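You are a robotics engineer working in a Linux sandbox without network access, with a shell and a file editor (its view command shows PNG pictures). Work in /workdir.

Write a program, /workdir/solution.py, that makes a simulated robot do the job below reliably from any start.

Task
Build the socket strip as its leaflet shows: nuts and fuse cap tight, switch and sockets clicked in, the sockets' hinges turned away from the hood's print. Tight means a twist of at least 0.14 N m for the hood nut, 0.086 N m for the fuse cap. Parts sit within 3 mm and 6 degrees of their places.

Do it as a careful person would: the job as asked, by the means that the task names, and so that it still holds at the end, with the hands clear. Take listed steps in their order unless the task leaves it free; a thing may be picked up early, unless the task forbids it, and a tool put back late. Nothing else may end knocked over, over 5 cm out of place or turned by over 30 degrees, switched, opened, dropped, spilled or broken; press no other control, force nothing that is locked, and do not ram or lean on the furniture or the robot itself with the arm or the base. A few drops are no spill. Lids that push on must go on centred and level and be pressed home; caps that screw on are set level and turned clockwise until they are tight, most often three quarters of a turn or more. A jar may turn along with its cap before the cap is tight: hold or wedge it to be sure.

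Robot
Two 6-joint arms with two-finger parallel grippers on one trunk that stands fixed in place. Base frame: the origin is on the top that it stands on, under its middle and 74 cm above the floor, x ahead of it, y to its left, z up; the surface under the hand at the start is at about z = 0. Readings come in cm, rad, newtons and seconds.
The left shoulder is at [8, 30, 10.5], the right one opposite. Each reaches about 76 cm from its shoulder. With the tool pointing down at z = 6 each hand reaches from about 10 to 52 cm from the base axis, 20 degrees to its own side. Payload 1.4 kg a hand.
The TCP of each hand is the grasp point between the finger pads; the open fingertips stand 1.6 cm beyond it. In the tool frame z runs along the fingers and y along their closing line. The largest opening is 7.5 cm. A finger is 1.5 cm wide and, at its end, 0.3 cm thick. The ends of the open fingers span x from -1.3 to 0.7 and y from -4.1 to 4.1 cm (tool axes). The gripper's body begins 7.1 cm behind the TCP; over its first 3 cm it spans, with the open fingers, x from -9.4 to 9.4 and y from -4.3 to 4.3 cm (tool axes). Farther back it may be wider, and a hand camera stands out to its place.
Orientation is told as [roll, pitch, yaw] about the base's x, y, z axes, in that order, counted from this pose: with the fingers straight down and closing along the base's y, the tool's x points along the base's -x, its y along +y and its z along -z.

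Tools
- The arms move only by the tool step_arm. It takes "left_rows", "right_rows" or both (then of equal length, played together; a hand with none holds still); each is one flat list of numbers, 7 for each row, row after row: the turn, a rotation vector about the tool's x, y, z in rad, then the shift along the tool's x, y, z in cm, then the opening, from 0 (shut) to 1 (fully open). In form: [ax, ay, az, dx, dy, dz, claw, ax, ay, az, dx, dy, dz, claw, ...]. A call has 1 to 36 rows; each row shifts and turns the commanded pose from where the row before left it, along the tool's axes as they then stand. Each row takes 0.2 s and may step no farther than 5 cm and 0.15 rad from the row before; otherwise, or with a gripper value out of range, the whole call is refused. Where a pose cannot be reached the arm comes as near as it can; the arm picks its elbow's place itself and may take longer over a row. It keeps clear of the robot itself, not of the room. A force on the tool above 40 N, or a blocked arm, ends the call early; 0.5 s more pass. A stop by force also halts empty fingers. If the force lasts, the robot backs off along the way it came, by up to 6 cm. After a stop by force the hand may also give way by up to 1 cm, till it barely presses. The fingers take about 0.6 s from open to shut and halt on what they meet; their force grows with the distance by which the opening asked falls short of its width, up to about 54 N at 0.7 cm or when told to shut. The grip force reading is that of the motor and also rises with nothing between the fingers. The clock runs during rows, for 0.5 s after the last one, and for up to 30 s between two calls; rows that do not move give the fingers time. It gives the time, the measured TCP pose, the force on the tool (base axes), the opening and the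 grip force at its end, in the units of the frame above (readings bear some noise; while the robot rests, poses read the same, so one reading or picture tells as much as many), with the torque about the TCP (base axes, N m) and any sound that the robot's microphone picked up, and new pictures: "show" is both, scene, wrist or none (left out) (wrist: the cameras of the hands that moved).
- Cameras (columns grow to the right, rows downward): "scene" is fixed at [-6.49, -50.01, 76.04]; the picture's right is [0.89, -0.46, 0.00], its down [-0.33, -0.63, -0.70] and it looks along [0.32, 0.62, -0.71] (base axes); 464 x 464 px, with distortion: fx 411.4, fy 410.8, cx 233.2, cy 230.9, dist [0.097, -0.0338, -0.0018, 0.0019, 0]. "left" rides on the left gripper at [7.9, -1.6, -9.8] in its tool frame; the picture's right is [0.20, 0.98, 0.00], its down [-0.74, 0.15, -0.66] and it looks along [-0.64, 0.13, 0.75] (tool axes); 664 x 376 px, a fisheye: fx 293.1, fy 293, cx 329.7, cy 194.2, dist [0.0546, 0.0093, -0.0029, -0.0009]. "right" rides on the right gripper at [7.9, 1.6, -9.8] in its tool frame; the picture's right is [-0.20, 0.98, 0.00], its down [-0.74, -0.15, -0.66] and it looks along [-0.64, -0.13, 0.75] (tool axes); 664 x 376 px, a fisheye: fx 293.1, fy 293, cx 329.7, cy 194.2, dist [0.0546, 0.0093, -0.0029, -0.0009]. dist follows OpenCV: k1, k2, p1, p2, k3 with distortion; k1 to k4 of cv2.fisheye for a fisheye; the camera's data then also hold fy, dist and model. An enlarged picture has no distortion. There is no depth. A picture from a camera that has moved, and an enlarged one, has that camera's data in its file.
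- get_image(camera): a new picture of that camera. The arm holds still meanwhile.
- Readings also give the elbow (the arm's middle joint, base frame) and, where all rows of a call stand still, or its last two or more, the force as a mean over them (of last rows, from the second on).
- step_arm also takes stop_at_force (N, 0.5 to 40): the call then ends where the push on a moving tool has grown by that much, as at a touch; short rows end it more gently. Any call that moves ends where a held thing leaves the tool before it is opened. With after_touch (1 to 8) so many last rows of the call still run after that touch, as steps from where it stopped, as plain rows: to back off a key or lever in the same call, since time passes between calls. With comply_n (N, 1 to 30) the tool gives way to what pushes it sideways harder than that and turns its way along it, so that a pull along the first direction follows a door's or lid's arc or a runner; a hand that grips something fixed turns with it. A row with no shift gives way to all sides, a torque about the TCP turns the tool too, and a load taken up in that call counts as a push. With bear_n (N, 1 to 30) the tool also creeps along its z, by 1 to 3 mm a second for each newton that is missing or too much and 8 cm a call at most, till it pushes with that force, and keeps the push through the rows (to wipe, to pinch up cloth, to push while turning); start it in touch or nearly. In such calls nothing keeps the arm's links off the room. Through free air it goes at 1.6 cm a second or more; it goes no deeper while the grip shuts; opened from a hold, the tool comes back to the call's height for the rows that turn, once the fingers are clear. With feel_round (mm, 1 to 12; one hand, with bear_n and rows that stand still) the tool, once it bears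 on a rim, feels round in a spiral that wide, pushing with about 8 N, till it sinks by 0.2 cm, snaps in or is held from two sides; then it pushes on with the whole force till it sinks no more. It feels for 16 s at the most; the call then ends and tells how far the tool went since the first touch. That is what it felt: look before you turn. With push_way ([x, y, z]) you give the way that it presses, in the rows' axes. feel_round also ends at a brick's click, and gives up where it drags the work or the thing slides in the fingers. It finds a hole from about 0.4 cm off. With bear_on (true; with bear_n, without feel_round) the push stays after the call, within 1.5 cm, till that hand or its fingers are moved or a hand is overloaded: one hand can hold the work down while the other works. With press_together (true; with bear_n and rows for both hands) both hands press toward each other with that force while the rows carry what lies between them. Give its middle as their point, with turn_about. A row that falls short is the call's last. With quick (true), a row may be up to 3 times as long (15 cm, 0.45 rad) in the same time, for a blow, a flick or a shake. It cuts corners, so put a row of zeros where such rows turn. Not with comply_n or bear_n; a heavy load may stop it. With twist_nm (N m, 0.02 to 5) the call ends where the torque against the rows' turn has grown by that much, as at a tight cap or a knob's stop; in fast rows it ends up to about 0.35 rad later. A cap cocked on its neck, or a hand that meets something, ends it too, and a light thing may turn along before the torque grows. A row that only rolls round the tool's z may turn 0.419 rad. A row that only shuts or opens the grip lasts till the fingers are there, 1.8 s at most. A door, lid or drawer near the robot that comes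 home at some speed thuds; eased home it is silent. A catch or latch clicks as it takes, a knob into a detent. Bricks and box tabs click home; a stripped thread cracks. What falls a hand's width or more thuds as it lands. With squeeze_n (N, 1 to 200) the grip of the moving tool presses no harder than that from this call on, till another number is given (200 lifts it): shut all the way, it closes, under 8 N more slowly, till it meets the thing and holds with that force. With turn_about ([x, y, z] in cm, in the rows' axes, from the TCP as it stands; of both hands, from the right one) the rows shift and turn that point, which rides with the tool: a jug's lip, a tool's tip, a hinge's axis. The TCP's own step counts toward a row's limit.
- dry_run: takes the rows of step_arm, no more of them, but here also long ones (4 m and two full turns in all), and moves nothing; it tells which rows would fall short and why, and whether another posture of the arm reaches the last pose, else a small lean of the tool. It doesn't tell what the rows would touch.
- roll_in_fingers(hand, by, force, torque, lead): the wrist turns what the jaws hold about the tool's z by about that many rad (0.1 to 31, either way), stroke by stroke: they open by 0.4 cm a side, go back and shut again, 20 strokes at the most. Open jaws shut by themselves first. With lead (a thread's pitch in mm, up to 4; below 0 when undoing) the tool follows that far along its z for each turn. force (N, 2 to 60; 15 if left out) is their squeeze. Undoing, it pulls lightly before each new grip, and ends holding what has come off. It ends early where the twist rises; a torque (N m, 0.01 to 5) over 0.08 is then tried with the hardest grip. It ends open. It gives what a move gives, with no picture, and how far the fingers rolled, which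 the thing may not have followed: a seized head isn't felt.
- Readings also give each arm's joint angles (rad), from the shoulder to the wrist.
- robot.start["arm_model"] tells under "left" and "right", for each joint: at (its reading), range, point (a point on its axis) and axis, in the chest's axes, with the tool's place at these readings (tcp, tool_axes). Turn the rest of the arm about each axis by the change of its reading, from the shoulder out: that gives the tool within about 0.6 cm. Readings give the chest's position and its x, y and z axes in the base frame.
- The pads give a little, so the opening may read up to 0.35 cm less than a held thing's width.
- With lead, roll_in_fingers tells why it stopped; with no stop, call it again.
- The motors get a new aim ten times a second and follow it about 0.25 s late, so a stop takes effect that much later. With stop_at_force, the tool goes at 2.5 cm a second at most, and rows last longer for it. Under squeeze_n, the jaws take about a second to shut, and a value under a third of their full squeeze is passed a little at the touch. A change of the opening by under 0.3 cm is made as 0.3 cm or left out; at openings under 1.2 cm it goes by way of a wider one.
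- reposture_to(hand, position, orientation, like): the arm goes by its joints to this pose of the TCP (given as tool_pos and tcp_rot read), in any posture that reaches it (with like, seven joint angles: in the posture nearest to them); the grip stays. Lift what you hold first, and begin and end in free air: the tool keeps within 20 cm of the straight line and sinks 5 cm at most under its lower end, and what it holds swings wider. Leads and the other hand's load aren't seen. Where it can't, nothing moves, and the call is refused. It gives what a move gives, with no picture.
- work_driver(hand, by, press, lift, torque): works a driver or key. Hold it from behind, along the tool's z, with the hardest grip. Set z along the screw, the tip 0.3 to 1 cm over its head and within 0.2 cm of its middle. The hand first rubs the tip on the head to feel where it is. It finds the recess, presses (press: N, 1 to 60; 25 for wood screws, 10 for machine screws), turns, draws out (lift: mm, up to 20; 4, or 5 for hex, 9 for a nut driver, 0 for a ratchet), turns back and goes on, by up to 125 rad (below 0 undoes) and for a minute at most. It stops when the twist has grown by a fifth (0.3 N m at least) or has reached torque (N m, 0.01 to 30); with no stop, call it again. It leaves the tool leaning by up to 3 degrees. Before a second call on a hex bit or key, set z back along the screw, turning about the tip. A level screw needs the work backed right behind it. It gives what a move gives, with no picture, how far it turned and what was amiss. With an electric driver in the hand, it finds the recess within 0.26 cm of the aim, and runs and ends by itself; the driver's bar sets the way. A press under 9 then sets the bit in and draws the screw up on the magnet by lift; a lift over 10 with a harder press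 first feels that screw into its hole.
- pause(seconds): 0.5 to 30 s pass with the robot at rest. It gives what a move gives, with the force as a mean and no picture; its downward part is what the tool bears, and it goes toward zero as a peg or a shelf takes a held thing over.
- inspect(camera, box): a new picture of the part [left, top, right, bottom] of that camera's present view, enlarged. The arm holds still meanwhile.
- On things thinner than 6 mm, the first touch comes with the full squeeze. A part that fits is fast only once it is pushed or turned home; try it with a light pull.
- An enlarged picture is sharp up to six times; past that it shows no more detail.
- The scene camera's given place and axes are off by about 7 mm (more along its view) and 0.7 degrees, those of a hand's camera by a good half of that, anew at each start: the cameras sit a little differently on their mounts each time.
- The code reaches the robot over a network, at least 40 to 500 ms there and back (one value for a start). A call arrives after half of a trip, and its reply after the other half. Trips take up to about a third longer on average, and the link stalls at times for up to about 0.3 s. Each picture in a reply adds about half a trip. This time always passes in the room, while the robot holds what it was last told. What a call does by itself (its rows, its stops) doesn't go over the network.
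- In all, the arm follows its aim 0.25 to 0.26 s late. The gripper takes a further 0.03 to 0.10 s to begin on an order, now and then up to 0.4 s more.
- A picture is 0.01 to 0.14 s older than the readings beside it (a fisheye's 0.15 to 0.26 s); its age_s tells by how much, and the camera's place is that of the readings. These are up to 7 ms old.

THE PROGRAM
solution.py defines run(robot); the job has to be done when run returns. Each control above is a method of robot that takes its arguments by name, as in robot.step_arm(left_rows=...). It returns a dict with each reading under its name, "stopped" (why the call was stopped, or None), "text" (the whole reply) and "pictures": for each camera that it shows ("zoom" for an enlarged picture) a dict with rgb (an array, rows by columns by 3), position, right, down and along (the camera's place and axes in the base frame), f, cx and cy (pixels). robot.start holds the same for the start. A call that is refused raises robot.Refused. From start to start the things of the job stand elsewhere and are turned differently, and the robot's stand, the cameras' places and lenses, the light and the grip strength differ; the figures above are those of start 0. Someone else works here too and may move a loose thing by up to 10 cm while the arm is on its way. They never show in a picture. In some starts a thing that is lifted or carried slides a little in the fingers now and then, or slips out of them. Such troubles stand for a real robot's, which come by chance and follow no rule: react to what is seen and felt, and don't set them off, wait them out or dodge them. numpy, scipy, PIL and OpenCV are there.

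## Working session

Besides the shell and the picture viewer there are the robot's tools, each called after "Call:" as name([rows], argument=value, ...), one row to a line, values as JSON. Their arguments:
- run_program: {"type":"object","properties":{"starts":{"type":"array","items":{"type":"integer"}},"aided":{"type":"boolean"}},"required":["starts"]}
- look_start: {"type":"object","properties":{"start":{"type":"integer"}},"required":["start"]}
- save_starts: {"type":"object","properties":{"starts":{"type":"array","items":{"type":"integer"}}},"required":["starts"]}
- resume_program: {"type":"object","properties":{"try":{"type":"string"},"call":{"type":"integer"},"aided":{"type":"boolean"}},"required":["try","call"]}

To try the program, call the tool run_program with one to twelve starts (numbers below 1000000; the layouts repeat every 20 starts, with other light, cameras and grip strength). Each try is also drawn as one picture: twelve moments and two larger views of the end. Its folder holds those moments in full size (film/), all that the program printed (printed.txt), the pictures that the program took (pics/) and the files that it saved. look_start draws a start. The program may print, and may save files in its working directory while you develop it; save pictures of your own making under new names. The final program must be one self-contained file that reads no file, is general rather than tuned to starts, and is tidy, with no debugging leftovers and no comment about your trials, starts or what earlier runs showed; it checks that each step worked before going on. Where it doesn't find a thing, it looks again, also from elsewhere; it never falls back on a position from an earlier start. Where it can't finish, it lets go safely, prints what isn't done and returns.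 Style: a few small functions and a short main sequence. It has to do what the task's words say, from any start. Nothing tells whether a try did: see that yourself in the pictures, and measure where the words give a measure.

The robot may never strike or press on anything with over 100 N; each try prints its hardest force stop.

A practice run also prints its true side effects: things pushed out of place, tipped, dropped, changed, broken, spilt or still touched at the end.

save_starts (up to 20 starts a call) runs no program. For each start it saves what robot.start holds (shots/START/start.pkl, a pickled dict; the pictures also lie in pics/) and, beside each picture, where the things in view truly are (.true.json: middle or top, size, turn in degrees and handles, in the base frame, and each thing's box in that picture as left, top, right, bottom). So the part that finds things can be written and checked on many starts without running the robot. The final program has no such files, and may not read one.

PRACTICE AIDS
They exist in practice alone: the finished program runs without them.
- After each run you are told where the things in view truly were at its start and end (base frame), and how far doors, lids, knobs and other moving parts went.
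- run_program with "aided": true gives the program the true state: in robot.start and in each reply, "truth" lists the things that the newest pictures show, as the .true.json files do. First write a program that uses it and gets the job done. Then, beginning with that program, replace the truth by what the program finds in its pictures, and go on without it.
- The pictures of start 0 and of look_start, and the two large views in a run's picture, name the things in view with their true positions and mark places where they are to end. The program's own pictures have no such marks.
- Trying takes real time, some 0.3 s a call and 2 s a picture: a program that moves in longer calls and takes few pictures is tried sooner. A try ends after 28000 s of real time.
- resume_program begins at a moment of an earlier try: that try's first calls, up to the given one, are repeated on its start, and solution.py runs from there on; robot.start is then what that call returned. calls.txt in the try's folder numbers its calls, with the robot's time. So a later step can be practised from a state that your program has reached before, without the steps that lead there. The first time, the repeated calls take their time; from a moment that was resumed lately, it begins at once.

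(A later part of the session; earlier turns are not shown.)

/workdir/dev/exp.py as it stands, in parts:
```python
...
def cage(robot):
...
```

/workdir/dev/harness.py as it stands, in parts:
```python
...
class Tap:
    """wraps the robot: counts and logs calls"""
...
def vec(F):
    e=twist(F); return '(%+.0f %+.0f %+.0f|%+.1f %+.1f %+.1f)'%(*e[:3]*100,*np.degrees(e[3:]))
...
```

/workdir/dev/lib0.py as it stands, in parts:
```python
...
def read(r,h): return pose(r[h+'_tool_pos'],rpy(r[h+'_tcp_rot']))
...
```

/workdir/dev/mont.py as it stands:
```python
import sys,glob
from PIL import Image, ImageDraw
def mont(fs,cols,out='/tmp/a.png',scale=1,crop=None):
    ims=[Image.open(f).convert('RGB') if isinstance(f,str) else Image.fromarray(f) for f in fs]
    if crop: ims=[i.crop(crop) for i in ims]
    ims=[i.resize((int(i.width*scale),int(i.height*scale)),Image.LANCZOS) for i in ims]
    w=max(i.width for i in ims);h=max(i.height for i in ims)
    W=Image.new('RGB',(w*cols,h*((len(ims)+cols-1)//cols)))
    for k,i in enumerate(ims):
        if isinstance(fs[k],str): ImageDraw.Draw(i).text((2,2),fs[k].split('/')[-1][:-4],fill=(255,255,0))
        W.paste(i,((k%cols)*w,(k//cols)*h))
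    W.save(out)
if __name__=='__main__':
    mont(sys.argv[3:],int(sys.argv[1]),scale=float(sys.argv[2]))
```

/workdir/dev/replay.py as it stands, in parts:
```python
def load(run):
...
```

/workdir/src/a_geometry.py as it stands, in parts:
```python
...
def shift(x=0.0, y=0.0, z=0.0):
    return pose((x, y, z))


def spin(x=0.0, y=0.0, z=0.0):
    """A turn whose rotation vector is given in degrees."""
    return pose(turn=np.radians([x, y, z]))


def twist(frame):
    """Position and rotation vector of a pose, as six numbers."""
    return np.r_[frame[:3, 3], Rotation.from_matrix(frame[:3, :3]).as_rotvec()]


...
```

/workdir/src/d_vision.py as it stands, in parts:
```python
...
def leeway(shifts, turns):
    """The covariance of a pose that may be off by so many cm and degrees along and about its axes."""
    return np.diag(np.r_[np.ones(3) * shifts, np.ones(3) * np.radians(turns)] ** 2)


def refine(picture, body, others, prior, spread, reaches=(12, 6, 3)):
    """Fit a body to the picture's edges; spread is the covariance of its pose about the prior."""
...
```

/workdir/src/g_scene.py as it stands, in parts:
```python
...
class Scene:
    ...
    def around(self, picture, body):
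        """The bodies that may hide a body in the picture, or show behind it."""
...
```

```bash
cd /workdir; for s in 4 6 8 1 3; do echo == $s; cat runs/026_start$s/res.txt | cut -c1-260; done
```

```text
== 4
[17] pick brown bar left cost 4.4 yaw 0 tilt 0 to [29. 18.]
   grip off (+13 +3 -0|+0.2 -0.5 -0.4) w 0.49
  [26] sight (-4 -15 +166|+0.2 -0.5 +0.3) base [-0. -0.] w 0.49
  [30] seating (+30 -5 +30|-3.2 -2.9 -0.3) base [ 0.1 -0. ] tool (+7 +8 +65
  [35] seating (+4 -1 +6|-0.8 -0.5 -0.2) base [0.  0.1] tool (-54 +6 +86
  laid True
  [41] sight (-1 -11 +144|-3.1 +0.7 +0.0) base [-0.1  0. ] w 0.51
  [45] seating (+28 -5 +30|-3.0 -2.7 -0.3) base [ 0. -0.] tool (+25 +11 +82
  [50] seating (-1 -3 +8|-1.5 -0.1 -0.2) base [0.1 0.1] tool (-26 +12 +84
  laid True
[52] pick green bar left cost 1.6 yaw 0 tilt 0 to [31. 18.]
   grip off (+3 +3 -0|+1.0 -0.3 -0.4) w 0.49
  [62] sight (+8 +5 +153|-0.0 -0.7 +0.0) base [ 0.1 -0.1] w 0.49
  [66] seating (+34 -4 +30|-2.6 -2.4 -0.1) base [0.1 0. ] tool (+28 +12 +76
  [71] seating (-1 +7 +1|+2.5 -0.0 -0.0) base [0.1 0.2] tool (-21 +6 +76
  laid True
  [78] sight (+1 -18 +130|+0.4 -0.2 +0.1) base [-0.  0.] w 0.51
  [82] seating (+31 +10 +26|+2.1 -2.6 -0.1) base [-0.1  0.1] tool (+34 +13 +82
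  [87] seating (+2 +9 -4|+3.9 -0.3 -0.1) base [0.1 0.1] tool (-22 -3 +78
  laid True
[89] pick blue bar left cost 4.4 yaw 0 tilt 0 to [33. 18.]
   grip off (+18 +2 +6|+0.7 -1.0 -0.3) w 0.49
  [97] sight (-12 -3 +184|+0.6 +0.2 +0.6) base [ 0.2 -0.1] w 0.49
  [101] seating (+34 +11 +49|+2.8 -2.4 -0.2) base [0. 0.] tool (+7 -2 +61
  [106] seating (-8 +6 +29|-0.5 +0.4 -0.1) base [0.1 0.1] tool (-51 +0 +75
  [111] seating (-2 +14 +23|+3.2 +0.4 -0.2) base [-0.  0.] tool (-20 +4 +72
  [116] seating (+1 +13 +21|+2.5 -0.0 -0.2) base [-0.1 -0. ] tool (+0 +10 +74
  [121] seating (-5 +14 +22|+3.1 +0.3 -0.2) base [-0.  0.] tool (-24 +5 +72
  [126] seating (+1 +14 +20|+2.8 +0.1 -0.2) base [ 0. -0.] tool (-6 +5 +73
  laid False
  [134] sight (-2 +1 +150|-1.4 -0.4 -0.0) base [-0.   0.1] w 0.53
  [138] seating (+9 +19 +36|+2.0 -2.6 +0.7) base [-0. -0.] tool (+14 +21 +65
  [143] seating (-1 +14 +17|+2.8 +0.2 -0.2) base [-0.   0.1] tool (-26 +12 +91
  [148] seating (-4 +2 +14|+1.7 +0.9 +0.1) base [0.1 0. ] tool (-1 -4 +50
  [153] seating (+4 +11 -0|+2.8 -0.4 -0.0) base [ 0. -0.] tool (+26 -0 +72
  laid True
== 6
[17] pick brown bar left cost 4.5 yaw 0 tilt 0 to [30.  7.]
   grip off (+4 -0 -3|+0.1 -0.2 -0.2) w 0.49
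  [25] sight (-19 -11 +140|-1.0 +0.4 +0.5) base [ 0.1 -0. ] w 0.49
  [29] seating (-5 -6 +70|-2.5 -2.2 -0.1) base [-0.   0.1] tool (+26 +17 +82
  [34] seating (+39 +1 +25|-1.3 -2.7 -0.1) base [0. 0.] tool (-13 +12 +78
  [39] seating (+2 -3 -3|-3.1 -0.4 -0.1) base [-0.1  0.1] tool (-69 +20 +72
  laid True
  [45] sight (+6 -3 +148|+0.5 +0.6 -0.2) base [-0.   0.2] w 0.53
  [49] seating (-1 +9 +1|+2.9 -0.0 -0.1) base [-0.  -0.2] tool (-13 +14 +65
  laid True
[51] pick green bar left cost 0.9 yaw 0 tilt 0 to [32.  7.]
   grip off (+4 +10 -5|+4.7 -1.7 -0.2) w 0.49
  [59] sight (-19 +0 +120|-2.7 +0.5 +0.5) base [ 0.1 -0.1] w 0.49
  [63] seating (+29 -3 +24|-2.0 -2.7 -0.2) base [ 0.1 -0. ] tool (+9 +6 +70
  [68] seating (+4 -2 -4|-1.8 -0.2 -0.0) base [0.  0.1] tool (-50 +3 +69
  laid True
  [74] sight (+12 -13 +157|-0.0 -1.3 -0.0) base [0.1 0. ] w 0.53
  [78] seating (+29 -4 +22|-1.9 -2.8 -0.2) base [-0.1 -0.1] tool (-2 +3 +62
  [83] seating (+0 -2 -1|-1.5 +0.1 +0.0) base [-0.1  0. ] tool (-72 +18 +80
  laid True
[85] pick blue bar left cost 4.6 yaw 0 tilt 0 to [34.  7.]
   grip off (-9 +9 +1|+4.8 -1.4 -0.1) w 0.49
  [94] sight (-14 +3 +168|-2.2 +0.3 +0.5) base [ 0.1 -0.1] w 0.49
  [98] seating (+19 -2 +45|-1.0 -2.9 -0.0) base [ 0. -0.] tool (+26 +8 +55
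  [103] seating (-3 -1 +22|-1.0 +0.2 +0.1) base [0. 0.] tool (-40 +2 +57
  [108] seating (+1 -1 +22|-0.7 -0.1 +0.1) base [-0.  0.] tool (-11 +15 +78
  [113] seating (-2 +2 +19|-1.6 -0.0 -0.1) base [-0.  0.] tool (-30 +11 +71
  [118] seating (+1 +4 +25|-1.6 -0.2 -0.2) base [0. 0.] tool (-17 -0 +63
  [123] seating (-1 +3 +20|-2.1 -0.1 -0.1) base [-0. -0.] tool (-43 +10 +73
  laid False
  [132] sight (+5 -7 +149|+1.3 -1.8 -0.1) base [ 0.1 -0. ] w 0.53
  [136] seating (+40 +1 +37|-3.1 -2.5 -0.2) base [-0.2 -0. ] tool (-40 +4 +57
  [141] seating (+3 -3 +46|-0.6 -2.3 -0.9) base [0.  0.1] tool (-112 +7 +78
  [146] seating (-2 +13 +13|+2.4 -0.1 -0.1) base [-0.1  0.1] tool (-167 +6 +59
  laid True
== 8
[17] pick brown bar left cost 4.4 yaw 0 tilt 0 to [31. 26.]
   grip off (+3 +2 +15|-0.0 +0.4 -0.2) w 0.51
  [26] sight (+16 +28 +181|+4.9 -0.9 +0.6) base [-0.2 -0.1] w 0.51
  [30] seating (+30 +11 +27|+3.5 -3.0 -0.1) base [-0.   0.1] tool (+23 +10 +82
  [35] seating (+4 -3 +3|-2.9 -0.4 -0.2) base [0.1 0.3] tool (-19 -3 +95
  laid True
  [41] sight (-0 -9 +155|+0.3 +0.5 -0.1) base [-0.  0.] w 0.51
  [45] seating (+18 +11 +28|+4.0 -2.6 -0.1) base [-0. -0.] tool (+3 +8 +69
  [50] seating (+6 +11 -9|+3.7 -1.0 -0.2) base [0.  0.1] tool (-42 +12 +87
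  laid True
[52] pick green bar left cost 0.8 yaw 0 tilt 0 to [33. 26.]
   grip off (-1 +1 +15|+0.0 +0.5 -0.1) w 0.51
  [61] sight (+3 -6 +166|+0.9 -0.2 +0.5) base [ 0.1 -0.1] w 0.51
  [65] seating (+26 +11 +29|+4.9 -2.2 +0.1) base [0.1 0. ] tool (+20 -4 +65
  [70] seating (-2 -0 -3|-0.5 -0.3 +0.0) base [0.1 0.1] tool (-37 +3 +74
  laid True
  [76] sight (+9 -0 +156|-0.3 +0.1 +0.1) base [-0.1  0.1] w 0.51
  [80] seating (+16 +12 +24|+4.3 -2.5 +0.1) base [ 0.  -0.1] tool (+4 +4 +66
  [85] seating (+2 +11 -4|+3.8 -0.1 +0.1) base [0.  0.2] tool (-27 +8 +79
  laid True
[87] pick blue bar left cost 4.3 yaw 0 tilt 0 to [35. 27.]
   grip off (+4 +1 +12|+0.7 -0.3 -0.1) w 0.51
  [96] sight (-11 +0 +163|+0.2 -0.1 +0.8) base [ 0.1 -0.2] w 0.51
  [100] seating (+29 +10 +37|+4.2 -2.5 +0.2) base [0.1 0. ] tool (+14 -3 +74
  [105] seating (+3 +10 +1|+3.8 -0.5 +0.1) base [0.1 0.2] tool (-36 +0 +75
  laid True
  [111] sight (+1 -12 +147|+3.8 -0.8 +0.1) base [ 0.1 -0. ] w 0.51
  [115] seating (+21 -3 +42|-1.8 -2.4 -0.0) base [-0. -0.] tool (+7 +6 +67
  [120] seating (-2 +11 +6|+3.7 -0.6 -0.0) base [0.  0.2] tool (-35 -0 +73
  laid True
== 1
[17] pick hood left cost 1.0 yaw 0 tilt 0 to [34. 15.]
   grip off (-1 +1 +8|+0.5 -0.2 +0.1) w 5.98
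  [26] sight (-45 -800 +574|-0.7 +0.9 +0.1) base [-0.1 -0.2] w 5.98
  [35] sight (-27 -796 +574|-0.6 +0.9 -0.2) base [ 0. -0.] w 5.98
  [44] sight (-18 -800 +593|-0.8 +1.6 +0.2) base [-0. -0.] w 5.98
  inserted False (-19 -38 +224|-1.0 +0.4 +0.1) []
{'reposture_to': 2, 'step_arm': 147, 'inspect': 31, 'get_image': 1, 'dry_run': 1} cpu 7
== 3
[17] pick hood left cost 1.1 yaw 0 tilt 0 to [33. 19.]
   grip off (+12 +1 -2|+0.3 -0.0 -0.2) w 5.98
  [26] sight (-50 -800 +591|-0.8 +0.7 +0.5) base [ 0.  -0.3] w 5.98
  [35] sight (-18 -802 +569|-0.8 +0.9 -0.1) base [ 0. -0.] w 5.98
  [45] sight (-24 -789 +606|-0.7 +1.6 +0.4) base [-0.2 -0. ] w 5.98
  inserted False (-5 -19 +236|+0.4 -0.2 -0.3) []
{'reposture_to': 2, 'step_arm': 149, 'inspect': 29, 'get_image': 1, 'dry_run': 2} cpu 6
```

```bash
cd /workdir && sed -n '/^\[24\]/,$p' runs/026_start1/trace.txt | cut -c1-140 | head -40; python3 dev/mont.py 3 0.7 runs/026_start1/fit0026.jpg runs/026_start1/fit0032.jpg runs/026_start1/fit0050.jpg runs/026_start6/fit0113.jpg runs/026_start6/fit0083.jpg runs/026_start4/fit0121.jpg; ls runs/026_start1/fit*
```

```text
[24]   fit hood q=0.70 n=692 d=[-0.03 -0.09  0.03] [ 0.3 -0.1 -0. ]
[24] CHECKPOINT held
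[25] step_arm {'left_rows': 9} t 40.8 [26.17, 15.14, 9.32] F [0.6, 0.8, -2.2] w 5.98 left joints allow a turn about the tool's z of: [1.222,
[26]   fit base q=0.85 n=564 d=[ 0.3  -0.11 -0.02] [-0.2 -0.1 -0.2]
[26]   fit hood q=0.67 n=509 d=[ 0.01  0.02 -0.01] [ 0.1 -0.1  0. ]
[27] step_arm {'left_rows': 4} t 43.5 [34.03, 14.89, 9.42] F [-5.0, 2.6, -3.0] w 5.98 left joints allow a turn about the tool's z of: [1.047
[28] step_arm {'left_rows': 9} t 46.0 [34.03, 14.92, 9.47] F [-0.2, -0.7, -3.0] w 5.98 left joints allow a turn about the tool's z of: [1.04
[29] step_arm {'left_rows': 15} t 49.9 [34.04, 14.84, 5.98] F [-0.3, -0.2, -0.3] w 5.98 left joints allow a turn about the tool's z of: [1.0
[30] step_arm {'left_rows': 10} t 52.7 [34.06, 14.84, 5.7] F [1.6, 0.5, -0.9] w 5.98 left joints allow a turn about the tool's z of: [1.047,
[31] step_arm {'left_rows': 21} t 57.7 [34.12, 14.83, 5.49] F [-1.9, 0.1, 12.5] w 5.98 left joints allow a turn about the tool's z of: [1.04
[32]   fit hood q=0.77 n=707 d=[-0.04 -0.02  0.02] [-0.2  0.8 -0. ]
[33] step_arm {'left_rows': 4} t 59.9 [33.96, 14.92, 6.15] F [-2.0, 2.0, -2.7] w 5.98 left joints allow a turn about the tool's z of: [1.047
[34] step_arm {'left_rows': 8} t 62.3 [26.24, 14.94, 9.3] F [3.6, -2.2, -0.1] w 5.98 left joints allow a turn about the tool's z of: [1.222,
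[35]   fit base q=0.85 n=566 d=[ 0.03  0.04 -0.  ] [-0.1 -0.1  0.1]
[35]   fit hood q=0.67 n=529 d=[ 0.01  0.02 -0.01] [ 0.2 -0.1  0. ]
[36] step_arm {'left_rows': 4} t 65.1 [34.05, 14.98, 9.67] F [-5.1, 2.2, -3.4] w 5.98 left joints allow a turn about the tool's z of: [1.047
[37] step_arm {'left_rows': 15} t 68.9 [34.11, 14.87, 5.97] F [-0.3, -1.0, -0.2] w 5.98 left joints allow a turn about the tool's z of: [1.0
[38] step_arm {'left_rows': 10} t 71.7 [34.1, 14.87, 5.74] F [-2.0, 0.9, 0.3] w 5.98 left joints allow a turn about the tool's z of: [1.047,
[39] step_arm {'left_rows': 36} t 79.7 [34.13, 14.99, 5.48] F [2.6, -3.4, 4.7] w 5.98 left joints allow a turn about the tool's z of: [1.047
[40] step_arm {'left_rows': 7} t 81.8 [34.09, 14.93, 5.4] F [-0.7, 0.2, 12.6] w 5.98 left joints allow a turn about the tool's z of: [1.047,
[41]   fit hood q=0.78 n=712 d=[-0.02 -0.02  0.02] [-0.2  0.2 -0. ]
[42] step_arm {'left_rows': 5} t 84.4 [33.96, 14.98, 5.82] F [-0.1, 1.1, -2.5] w 5.98 left joints allow a turn about the tool's z of: [1.047
[43] step_arm {'left_rows': 8} t 86.8 [26.15, 14.85, 9.48] F [1.7, -1.9, 0.0] w 5.98 left joints allow a turn about the tool's z of: [1.222,
[44]   fit base q=0.84 n=574 d=[ 0.01 -0.06  0.01] [-0.1 -0.1 -0.2]
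[44]   fit hood q=0.67 n=532 d=[-0.02  0.02 -0.  ] [0.2 0.5 0. ]
[45] step_arm {'left_rows': 4} t 89.5 [34.02, 14.92, 9.5] F [-5.8, 3.1, -4.1] w 5.98 left joints allow a turn about the tool's z of: [1.047,
[46] step_arm {'left_rows': 15} t 93.3 [34.02, 14.9, 5.95] F [0.3, -1.5, -0.4] w 5.98 left joints allow a turn about the tool's z of: [1.047
[47] step_arm {'left_rows': 10} t 96.1 [34.08, 14.9, 5.73] F [-0.5, -0.6, 0.0] w 5.98 left joints allow a turn about the tool's z of: [1.047
[48] step_arm {'left_rows': 36} t 104.1 [34.01, 15.03, 4.33] F [0.5, -0.6, -1.3] w 5.98 left joints allow a turn about the tool's z of: [1.0
[49] step_arm {'left_rows': 7} t 106.2 [34.02, 14.96, 4.1] F [2.5, -1.8, 7.6] w 5.98 left joints allow a turn about the tool's z of: [1.047,
[50]   fit hood q=0.82 n=711 d=[-0.02 -0.02  0.01] [-0.2  0.4 -0. ]
[51] step_arm {'left_rows': 8} t 109.5 [33.8, 15.05, 5.8] F [2.1, -0.9, -1.9] w 5.98 left joints allow a turn about the tool's z of: [1.047,
runs/026_start1/fit0009.jpg
runs/026_start1/fit0011.jpg
runs/026_start1/fit0014.jpg
runs/026_start1/fit0016.jpg
runs/026_start1/fit0019.jpg
runs/026_start1/fit0024.jpg
runs/026_start1/fit0026.jpg
runs/026_start1/fit0032.jpg
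runs/026_start1/fit0035.jpg
runs/026_start1/fit0041.jpg
runs/026_start1/fit0044.jpg
runs/026_start1/fit0050.jpg
```

View /tmp/a.png

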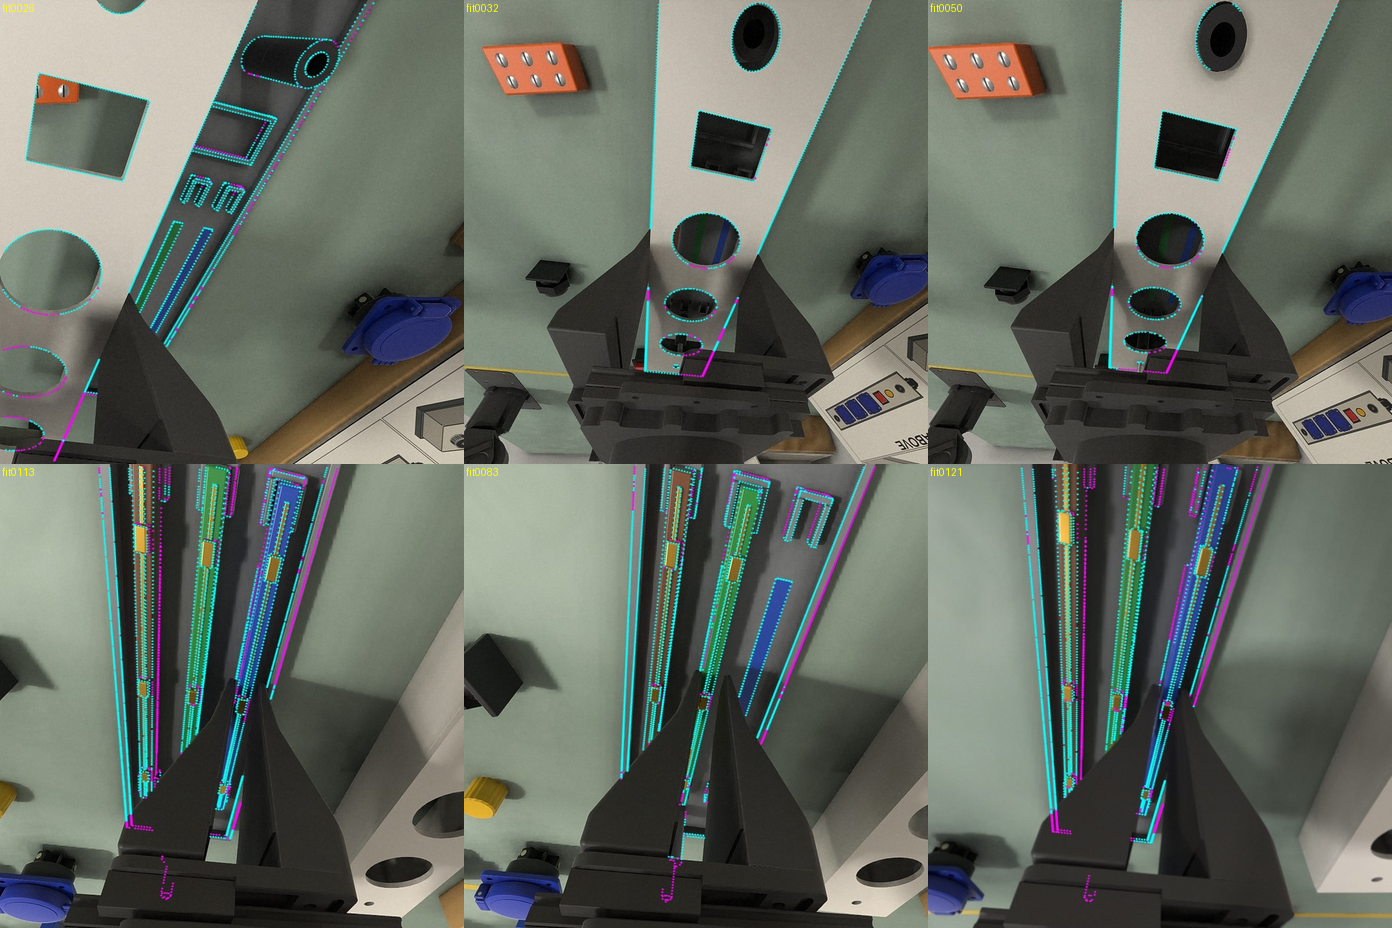

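```bash
cd /workdir
cp -r src dev/old/src026; cp dev/harness.py dev/old/harness026.py; cp dev/exp.py dev/old/exp026.py
cat > dev/fake.py <<'EOF'
# replays a recorded run: Fake(run) answers each call with the recorded reply
class Done(Exception): pass
class Fake:
    class Refused(Exception): pass
    def __init__(s,run):
        D=pickle.load(open(f'/workdir/runs/{run}/log.pkl','rb')); s.start=D['start']; s.log=list(D['log'])
    def __getattr__(s,name):
        def call(**k):
            if not s.log: raise Done
            n,nm,kk,r=s.log.pop(0); assert nm==name,(n,nm,name); return r
        return call
EOF
cat > /tmp/t2.py <<'EOF'
import os; os.makedirs('/tmp/rp',exist_ok=True); os.chdir('/tmp/rp')
exec(open('/workdir/dev/prod.py').read()); exec(open('/workdir/dev/harness.py').read()); exec(open('/workdir/dev/exp.py').read()); exec(open('/workdir/dev/fake.py').read())
Tap.save=lambda s:None
_las=look_at_seat; last=[]
def look_at_seat(scene,arm,part):
    r=_las(scene,arm,part); last[:]=r; return r
_s2=seating
def seating(scene,arm,part,heights):
    g,o=_s2(scene,arm,part,heights); pic=last[0]; out=[]
    sx=np.sign(arm.grip[0,0])
    for H in (shift(),shift(-.25*sx,0,.29)@spin(y=2.1*sx),shift(.25*sx,0,.29)@spin(y=-2.1*sx),shift(z=.58)):
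        b=Body(part.shape,g@H); f=refine(pic,b,scene.around(pic,b),b.frame,leeway([.15,.04,.03],[.5,.1,.3]),(12,6,3)); e=twist(inv(g)@f.frame)
        out.append('%.2f x%+.0f z%+.0f p%+.1f'%(f.quality,e[0]*100,e[2]*100,np.degrees(e[4])))
    print(scene.robot.n,part.name[:2],vec(o),' | '.join(out)); return g,o
for s in sys.argv[1:]: cage(Fake('026_start'+s))
EOF
python3 /tmp/t2.py 4 6 8
```

```text
30 br (+30 -5 +30|-3.2 -2.9 -0.3) 0.56 x-15 z+0 p+0.0 | 0.67 x+29 z+31 p-2.1 | 0.56 x-16 z+29 p+2.1 | 0.65 x+16 z+58 p-0.0
35 br (+4 -1 +6|-0.8 -0.5 -0.2) 0.67 x+3 z+4 p-0.0 | 0.64 x+7 z+28 p-2.1 | 0.65 x-11 z+29 p+2.1 | 0.62 x-6 z+57 p+0.0
45 br (+28 -5 +30|-3.0 -2.7 -0.3) 0.65 x+24 z+1 p-0.0 | 0.69 x+28 z+31 p-2.1 | 0.59 x-17 z+30 p+2.1 | 0.67 x+16 z+59 p-0.0
50 br (-1 -3 +8|-1.5 -0.1 -0.2) 0.66 x-1 z+2 p-0.0 | 0.64 x+3 z+28 p-2.1 | 0.64 x-15 z+29 p+2.1 | 0.62 x-7 z+58 p+0.0
66 gr (+34 -4 +30|-2.6 -2.4 -0.1) 0.57 x+4 z+3 p+0.0 | 0.68 x+34 z+31 p-2.1 | 0.53 x-41 z+31 p+2.1 | 0.67 x+24 z+58 p-0.0
71 gr (-1 +7 +1|+2.5 -0.0 -0.0) 0.68 x-1 z+1 p+0.0 | 0.64 x+2 z+29 p-2.1 | 0.67 x-12 z+29 p+2.1 | 0.63 x-7 z+58 p+0.0
82 gr (+31 +10 +26|+2.1 -2.6 -0.1) 0.51 x-23 z+1 p-0.0 | 0.68 x+30 z+31 p-2.1 | 0.62 x+12 z+29 p+2.1 | 0.68 x+20 z+58 p-0.0
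87 gr (+2 +9 -4|+3.9 -0.3 -0.1) 0.70 x+1 z+1 p-0.0 | 0.65 x+4 z+28 p-2.1 | 0.69 x-12 z+28 p+2.1 | 0.63 x-7 z+56 p-0.0
101 bl (+34 +11 +49|+2.8 -2.4 -0.2) 0.52 x-2 z+2 p-0.0 | 0.65 x+33 z+33 p-2.1 | 0.50 x-28 z+30 p+2.1 | 0.64 x+24 z+58 p-0.0
106 bl (-8 +6 +29|-0.5 +0.4 -0.1) 0.66 x-5 z+5 p+0.0 | 0.64 x+1 z+29 p-2.1 | 0.66 x-12 z+30 p+2.1 | 0.63 x-8 z+57 p-0.0
111 bl (-2 +14 +23|+3.2 +0.4 -0.2) 0.67 x+1 z+5 p-0.0 | 0.65 x+3 z+31 p-2.1 | 0.68 x-7 z+30 p+2.1 | 0.64 x-6 z+58 p-0.0
116 bl (+1 +13 +21|+2.5 -0.0 -0.2) 0.66 x+1 z+7 p+0.0 | 0.64 x+5 z+31 p-2.1 | 0.66 x-8 z+31 p+2.1 | 0.63 x-3 z+58 p-0.0
121 bl (-5 +14 +22|+3.1 +0.3 -0.2) 0.67 x-2 z+6 p-0.0 | 0.65 x-0 z+30 p-2.1 | 0.68 x-10 z+30 p+2.1 | 0.64 x-8 z+57 p-0.0
126 bl (+1 +14 +20|+2.8 +0.1 -0.2) 0.68 x+1 z+8 p-0.0 | 0.64 x+4 z+31 p-2.1 | 0.68 x-5 z+29 p+2.1 | 0.63 x-2 z+58 p-0.0
138 bl (+9 +19 +36|+2.0 -2.6 +0.7) 0.63 x+5 z+2 p-0.0 | 0.69 x+8 z+32 p-2.1 | 0.63 x-7 z+31 p+2.1 | 0.68 x-1 z+59 p-0.0
143 bl (-1 +14 +17|+2.8 +0.2 -0.2) 0.69 x+2 z+5 p-0.0 | 0.67 x+3 z+29 p-2.1 | 0.70 x-7 z+29 p+2.1 | 0.66 x-5 z+57 p-0.0
148 bl (-4 +2 +14|+1.7 +0.9 +0.1) 0.72 x+3 z+0 p+0.0 | 0.66 x+6 z+27 p-2.1 | 0.72 x-12 z+28 p+2.1 | 0.65 x-4 z+56 p-0.0
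153 bl (+4 +11 -0|+2.8 -0.4 -0.0) 0.71 x+4 z+1 p-0.0 | 0.70 x+7 z+28 p-2.1 | 0.73 x-7 z+28 p+2.1 | 0.68 x-2 z+56 p-0.0
29 br (-5 -6 +70|-2.5 -2.2 -0.1) 0.61 x-7 z+2 p-0.0 | 0.77 x+45 z+32 p-2.1 | 0.59 x-30 z+28 p+2.1 | 0.68 x-5 z+59 p+0.0
34 br (+39 +1 +25|-1.3 -2.7 -0.1) 0.63 x-8 z+0 p+0.0 | 0.77 x+36 z+30 p-2.1 | 0.61 x-32 z+27 p+2.1 | 0.70 x-4 z+57 p-0.0
39 br (+2 -3 -3|-3.1 -0.4 -0.1) 0.76 x-1 z+1 p-0.0 | 0.71 x+3 z+28 p-2.1 | 0.70 x-9 z+28 p+2.1 | 0.67 x-7 z+57 p-0.0
49 br (-1 +9 +1|+2.9 -0.0 -0.1) 0.77 x+1 z+0 p-0.0 | 0.71 x+5 z+27 p-2.1 | 0.74 x-8 z+28 p+2.1 | 0.67 x-6 z+57 p-0.0
63 gr (+29 -3 +24|-2.0 -2.7 -0.2) 0.73 x+21 z+2 p+0.0 | 0.78 x+27 z+30 p-2.1 | 0.68 x-5 z+30 p+2.1 | 0.75 x+15 z+57 p-0.0
68 gr (+4 -2 -4|-1.8 -0.2 -0.0) 0.79 x+3 z-1 p-0.0 | 0.72 x+7 z+27 p-2.1 | 0.78 x-7 z+27 p+2.1 | 0.70 x-5 z+56 p-0.0
78 gr (+29 -4 +22|-1.9 -2.8 -0.2) 0.72 x+21 z+2 p-0.0 | 0.77 x+27 z+29 p-2.1 | 0.62 x-31 z+29 p+2.1 | 0.75 x+13 z+57 p-0.0
83 gr (+0 -2 -1|-1.5 +0.1 +0.0) 0.78 x+0 z-0 p+0.0 | 0.75 x+2 z+27 p-2.1 | 0.74 x-10 z+27 p+2.1 | 0.72 x-6 z+56 p-0.0
98 bl (+19 -2 +45|-1.0 -2.9 -0.0) 0.66 x+14 z+4 p+0.0 | 0.75 x+19 z+32 p-2.1 | 0.67 x-6 z+32 p+2.1 | 0.74 x+9 z+58 p-0.0
103 bl (-3 -1 +22|-1.0 +0.2 +0.1) 0.77 x+0 z+5 p-0.0 | 0.74 x+5 z+28 p-2.1 | 0.75 x-9 z+29 p+2.1 | 0.72 x-6 z+56 p+0.0
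108 bl (+1 -1 +22|-0.7 -0.1 +0.1) 0.78 x+2 z+3 p+0.0 | 0.76 x+8 z+28 p-2.1 | 0.77 x-6 z+28 p+2.1 | 0.74 x-6 z+57 p-0.0
113 bl (-2 +2 +19|-1.6 -0.0 -0.1) 0.74 x+1 z+3 p-0.0 | 0.70 x+4 z+29 p-2.1 | 0.72 x-11 z+29 p+2.1 | 0.70 x-6 z+57 p+0.0
118 bl (+1 +4 +25|-1.6 -0.2 -0.2) 0.70 x+4 z+2 p+0.0 | 0.70 x+8 z+29 p-2.1 | 0.70 x-8 z+28 p+2.1 | 0.69 x-9 z+57 p-0.0
123 bl (-1 +3 +20|-2.1 -0.1 -0.1) 0.73 x+1 z+3 p+0.0 | 0.69 x+5 z+29 p-2.1 | 0.72 x-9 z+28 p+2.1 | 0.69 x-5 z+57 p-0.0
136 bl (+40 +1 +37|-3.1 -2.5 -0.2) 0.56 x-4 z+1 p-0.0 | 0.70 x+39 z+32 p-2.2 | 0.53 x-34 z+29 p+2.1 | 0.67 x+20 z+55 p-0.0
141 bl (+3 -3 +46|-0.6 -2.3 -0.9) 0.67 x+2 z+2 p+0.0 | 0.74 x+5 z+31 p-2.1 | 0.69 x-13 z+27 p+2.1 | 0.74 x-8 z+57 p-0.0
146 bl (-2 +13 +13|+2.4 -0.1 -0.1) 0.76 x+0 z+5 p-0.1 | 0.71 x+4 z+26 p-2.1 | 0.74 x-16 z+28 p+2.1 | 0.68 x-12 z+57 p-0.0
30 br (+30 +11 +27|+3.5 -3.0 -0.1) 0.62 x-5 z+1 p-0.0 | 0.77 x+28 z+30 p-2.2 | 0.65 x-24 z+30 p+2.1 | 0.74 x-5 z+59 p-0.0
35 br (+4 -3 +3|-2.9 -0.4 -0.2) 0.76 x+5 z+3 p-0.1 | 0.72 x+6 z+27 p-2.1 | 0.74 x-12 z+28 p+2.1 | 0.69 x-6 z+56 p+0.0
45 br (+18 +11 +28|+4.0 -2.6 -0.1) 0.70 x+13 z+2 p-0.0 | 0.77 x+17 z+30 p-2.2 | 0.72 x-5 z+30 p+2.1 | 0.76 x-5 z+61 p-0.1
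50 br (+6 +11 -9|+3.7 -1.0 -0.2) 0.76 x+1 z-0 p-0.0 | 0.72 x+5 z+27 p-2.1 | 0.74 x-8 z+28 p+2.1 | 0.69 x-8 z+57 p+0.0
65 gr (+26 +11 +29|+4.9 -2.2 +0.1) 0.61 x-5 z+3 p-0.0 | 0.76 x+25 z+31 p-2.1 | 0.63 x-6 z+30 p+2.1 | 0.70 x-5 z+62 p-0.1
70 gr (-2 -0 -3|-0.5 -0.3 +0.0) 0.76 x-4 z+0 p-0.0 | 0.66 x+13 z+28 p-2.1 | 0.73 x-11 z+25 p+2.1 | 0.69 x-9 z+55 p-0.0
80 gr (+16 +12 +24|+4.3 -2.5 +0.1) 0.68 x+10 z+1 p-0.0 | 0.74 x+14 z+29 p-2.1 | 0.69 x-6 z+30 p+2.1 | 0.74 x-6 z+60 p-0.1
85 gr (+2 +11 -4|+3.8 -0.1 +0.1) 0.76 x-1 z+2 p+0.0 | 0.72 x+5 z+28 p-2.1 | 0.75 x-12 z+27 p+2.1 | 0.70 x-6 z+56 p-0.0
100 bl (+29 +10 +37|+4.2 -2.5 +0.2) 0.58 x-8 z+2 p+0.0 | 0.78 x+29 z+35 p-2.2 | 0.62 x-29 z+31 p+2.1 | 0.75 x+21 z+60 p-0.1
105 bl (+3 +10 +1|+3.8 -0.5 +0.1) 0.79 x+2 z+4 p-0.1 | 0.75 x+5 z+27 p-2.1 | 0.79 x-8 z+30 p+2.1 | 0.73 x-7 z+56 p-0.0
115 bl (+21 -3 +42|-1.8 -2.4 -0.0) 0.67 x+19 z+2 p-0.0 | 0.78 x+21 z+35 p-2.2 | 0.69 x-6 z+30 p+2.1 | 0.76 x+17 z+61 p-0.1
120 bl (-2 +11 +6|+3.7 -0.6 -0.0) 0.79 x-3 z+6 p-0.1 | 0.75 x+0 z+27 p-2.1 | 0.78 x-14 z+28 p+2.1 | 0.72 x-9 z+57 p-0.0
```

```bash
cd /workdir && python3 - <<'EOF'
s=open('/tmp/t2.py').read()
a=s.index("    for H in"); b=s.index("for s in sys.argv")
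s=s[:a]+'''    for L,z in ((leeway([.23,.08,.23],[1,3,.6]),.3),(leeway([.23,.08,.23],[1,3,.6]),0),(leeway([.23,.05,.23],[.3,3,.6]),.3)):
        b=Body(part.shape,g@shift(z=z)); f=refine(pic,b,scene.around(pic,b),b.frame,L,(20,12,6,3)); e=twist(inv(g)@f.frame)
        out.append('%.2f x%+.0f z%+.0f p%+.1f'%(f.quality,e[0]*100,e[2]*100,np.degrees(e[4])))
    print(scene.robot.n,part.name[:2],' | '.join(out)); return g,o
'''+s[b:]
open('/tmp/t2.py','w').write(s)
EOF
python3 /tmp/t2.py 4 6
```

```text
30 br 0.67 x+31 z+23 p-3.2 | 0.66 x+31 z+28 p-3.0 | 0.66 x+30 z+28 p-2.9
35 br 0.67 x+3 z+9 p-0.2 | 0.68 x+5 z-0 p-0.8 | 0.65 x+3 z+12 p+0.2
45 br 0.68 x+29 z+26 p-2.9 | 0.68 x+29 z+27 p-2.9 | 0.67 x+29 z+28 p-2.8
50 br 0.67 x-0 z+3 p-0.5 | 0.67 x+0 z-1 p-0.5 | 0.65 x-1 z+4 p-0.2
66 gr 0.68 x+34 z+31 p-2.2 | 0.68 x+34 z+30 p-2.3 | 0.66 x+33 z+34 p-1.9
71 gr 0.64 x-0 z-2 p-0.1 | 0.69 x-3 z+8 p+0.5 | 0.67 x-7 z+18 p+1.5
82 gr 0.66 x+31 z+26 p-2.6 | 0.67 x+31 z+24 p-2.7 | 0.66 x+31 z+25 p-2.7
87 gr 0.71 x-0 z+7 p+0.3 | 0.71 x-0 z+4 p+0.2 | 0.70 x-2 z+11 p+0.6
101 bl 0.71 x+34 z+50 p-2.4 | 0.74 x+34 z+49 p-2.3 | 0.67 x+34 z+50 p-2.3
106 bl 0.69 x-5 z+19 p-0.1 | 0.69 x-5 z+20 p+0.0 | 0.68 x-8 z+27 p+0.4
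111 bl 0.69 x-2 z+24 p+0.3 | 0.69 x-2 z+24 p+0.2 | 0.68 x-3 z+27 p+0.5
116 bl 0.67 x+1 z+21 p+0.0 | 0.67 x+1 z+17 p-0.1 | 0.66 x+0 z+25 p+0.3
121 bl 0.69 x-5 z+22 p+0.3 | 0.69 x-5 z+23 p+0.3 | 0.69 x-6 z+24 p+0.4
126 bl 0.69 x+0 z+21 p+0.2 | 0.69 x+0 z+20 p+0.2 | 0.69 x+0 z+20 p+0.3
138 bl 0.70 x+9 z+35 p-2.8 | 0.70 x+9 z+34 p-2.8 | 0.70 x+9 z+36 p-2.7
143 bl 0.71 x-4 z+24 p+0.6 | 0.70 x-3 z+21 p+0.6 | 0.71 x-3 z+20 p+0.5
148 bl 0.72 x+1 z+6 p+0.2 | 0.70 x+2 z+1 p-0.0 | 0.72 x+2 z+2 p+0.1
153 bl 0.71 x+4 z+2 p-0.2 | 0.71 x+4 z+2 p-0.1 | 0.71 x+4 z+4 p-0.0
29 br 0.71 x-6 z+73 p-1.7 | 0.71 x-5 z+68 p-2.1 | 0.70 x-7 z+78 p-1.3
34 br 0.80 x+37 z+29 p-2.5 | 0.77 x+39 z+23 p-2.9 | 0.76 x+37 z+29 p-2.5
39 br 0.77 x+0 z-0 p-0.2 | 0.77 x+3 z-3 p-0.6 | 0.73 x-1 z+4 p+0.0
49 br 0.74 x+5 z-11 p-0.8 | 0.78 x+3 z-4 p-0.4 | 0.75 x-1 z+6 p+0.3
63 gr 0.75 x+29 z+22 p-2.8 | 0.75 x+28 z+25 p-2.7 | 0.77 x+28 z+28 p-2.4
68 gr 0.76 x+5 z-5 p-0.2 | 0.79 x+6 z-6 p-0.4 | 0.79 x+0 z+6 p+0.5
78 gr 0.75 x+28 z+22 p-2.6 | 0.75 x+27 z+24 p-2.5 | 0.78 x+25 z+27 p-2.3
83 gr 0.78 x-0 z-0 p+0.1 | 0.78 x+2 z-5 p-0.1 | 0.77 x-3 z+6 p+0.5
98 bl 0.74 x+19 z+43 p-2.9 | 0.74 x+19 z+42 p-3.0 | 0.78 x+18 z+48 p-2.6
103 bl 0.76 x+0 z+11 p-0.5 | 0.78 x+1 z+11 p-0.6 | 0.80 x-4 z+23 p+0.3
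108 bl 0.77 x-1 z+23 p-0.1 | 0.78 x-1 z+20 p-0.1 | 0.80 x-0 z+23 p+0.0
113 bl 0.77 x+0 z+13 p-0.4 | 0.76 x+1 z+12 p-0.5 | 0.75 x-2 z+20 p-0.1
118 bl 0.74 x-2 z+27 p+0.1 | 0.74 x+2 z+21 p-0.5 | 0.74 x-3 z+32 p+0.3
123 bl 0.76 x-1 z+20 p-0.3 | 0.76 x+2 z+15 p-0.5 | 0.75 x+0 z+17 p-0.3
136 bl 0.72 x+41 z+35 p-2.8 | 0.73 x+42 z+32 p-2.8 | 0.72 x+41 z+36 p-2.7
141 bl 0.77 x+4 z+45 p-2.4 | 0.77 x+4 z+44 p-2.5 | 0.76 x+3 z+45 p-2.5
146 bl 0.78 x-2 z+11 p-0.2 | 0.78 x-0 z+9 p-0.3 | 0.77 x-4 z+15 p+0.1
```

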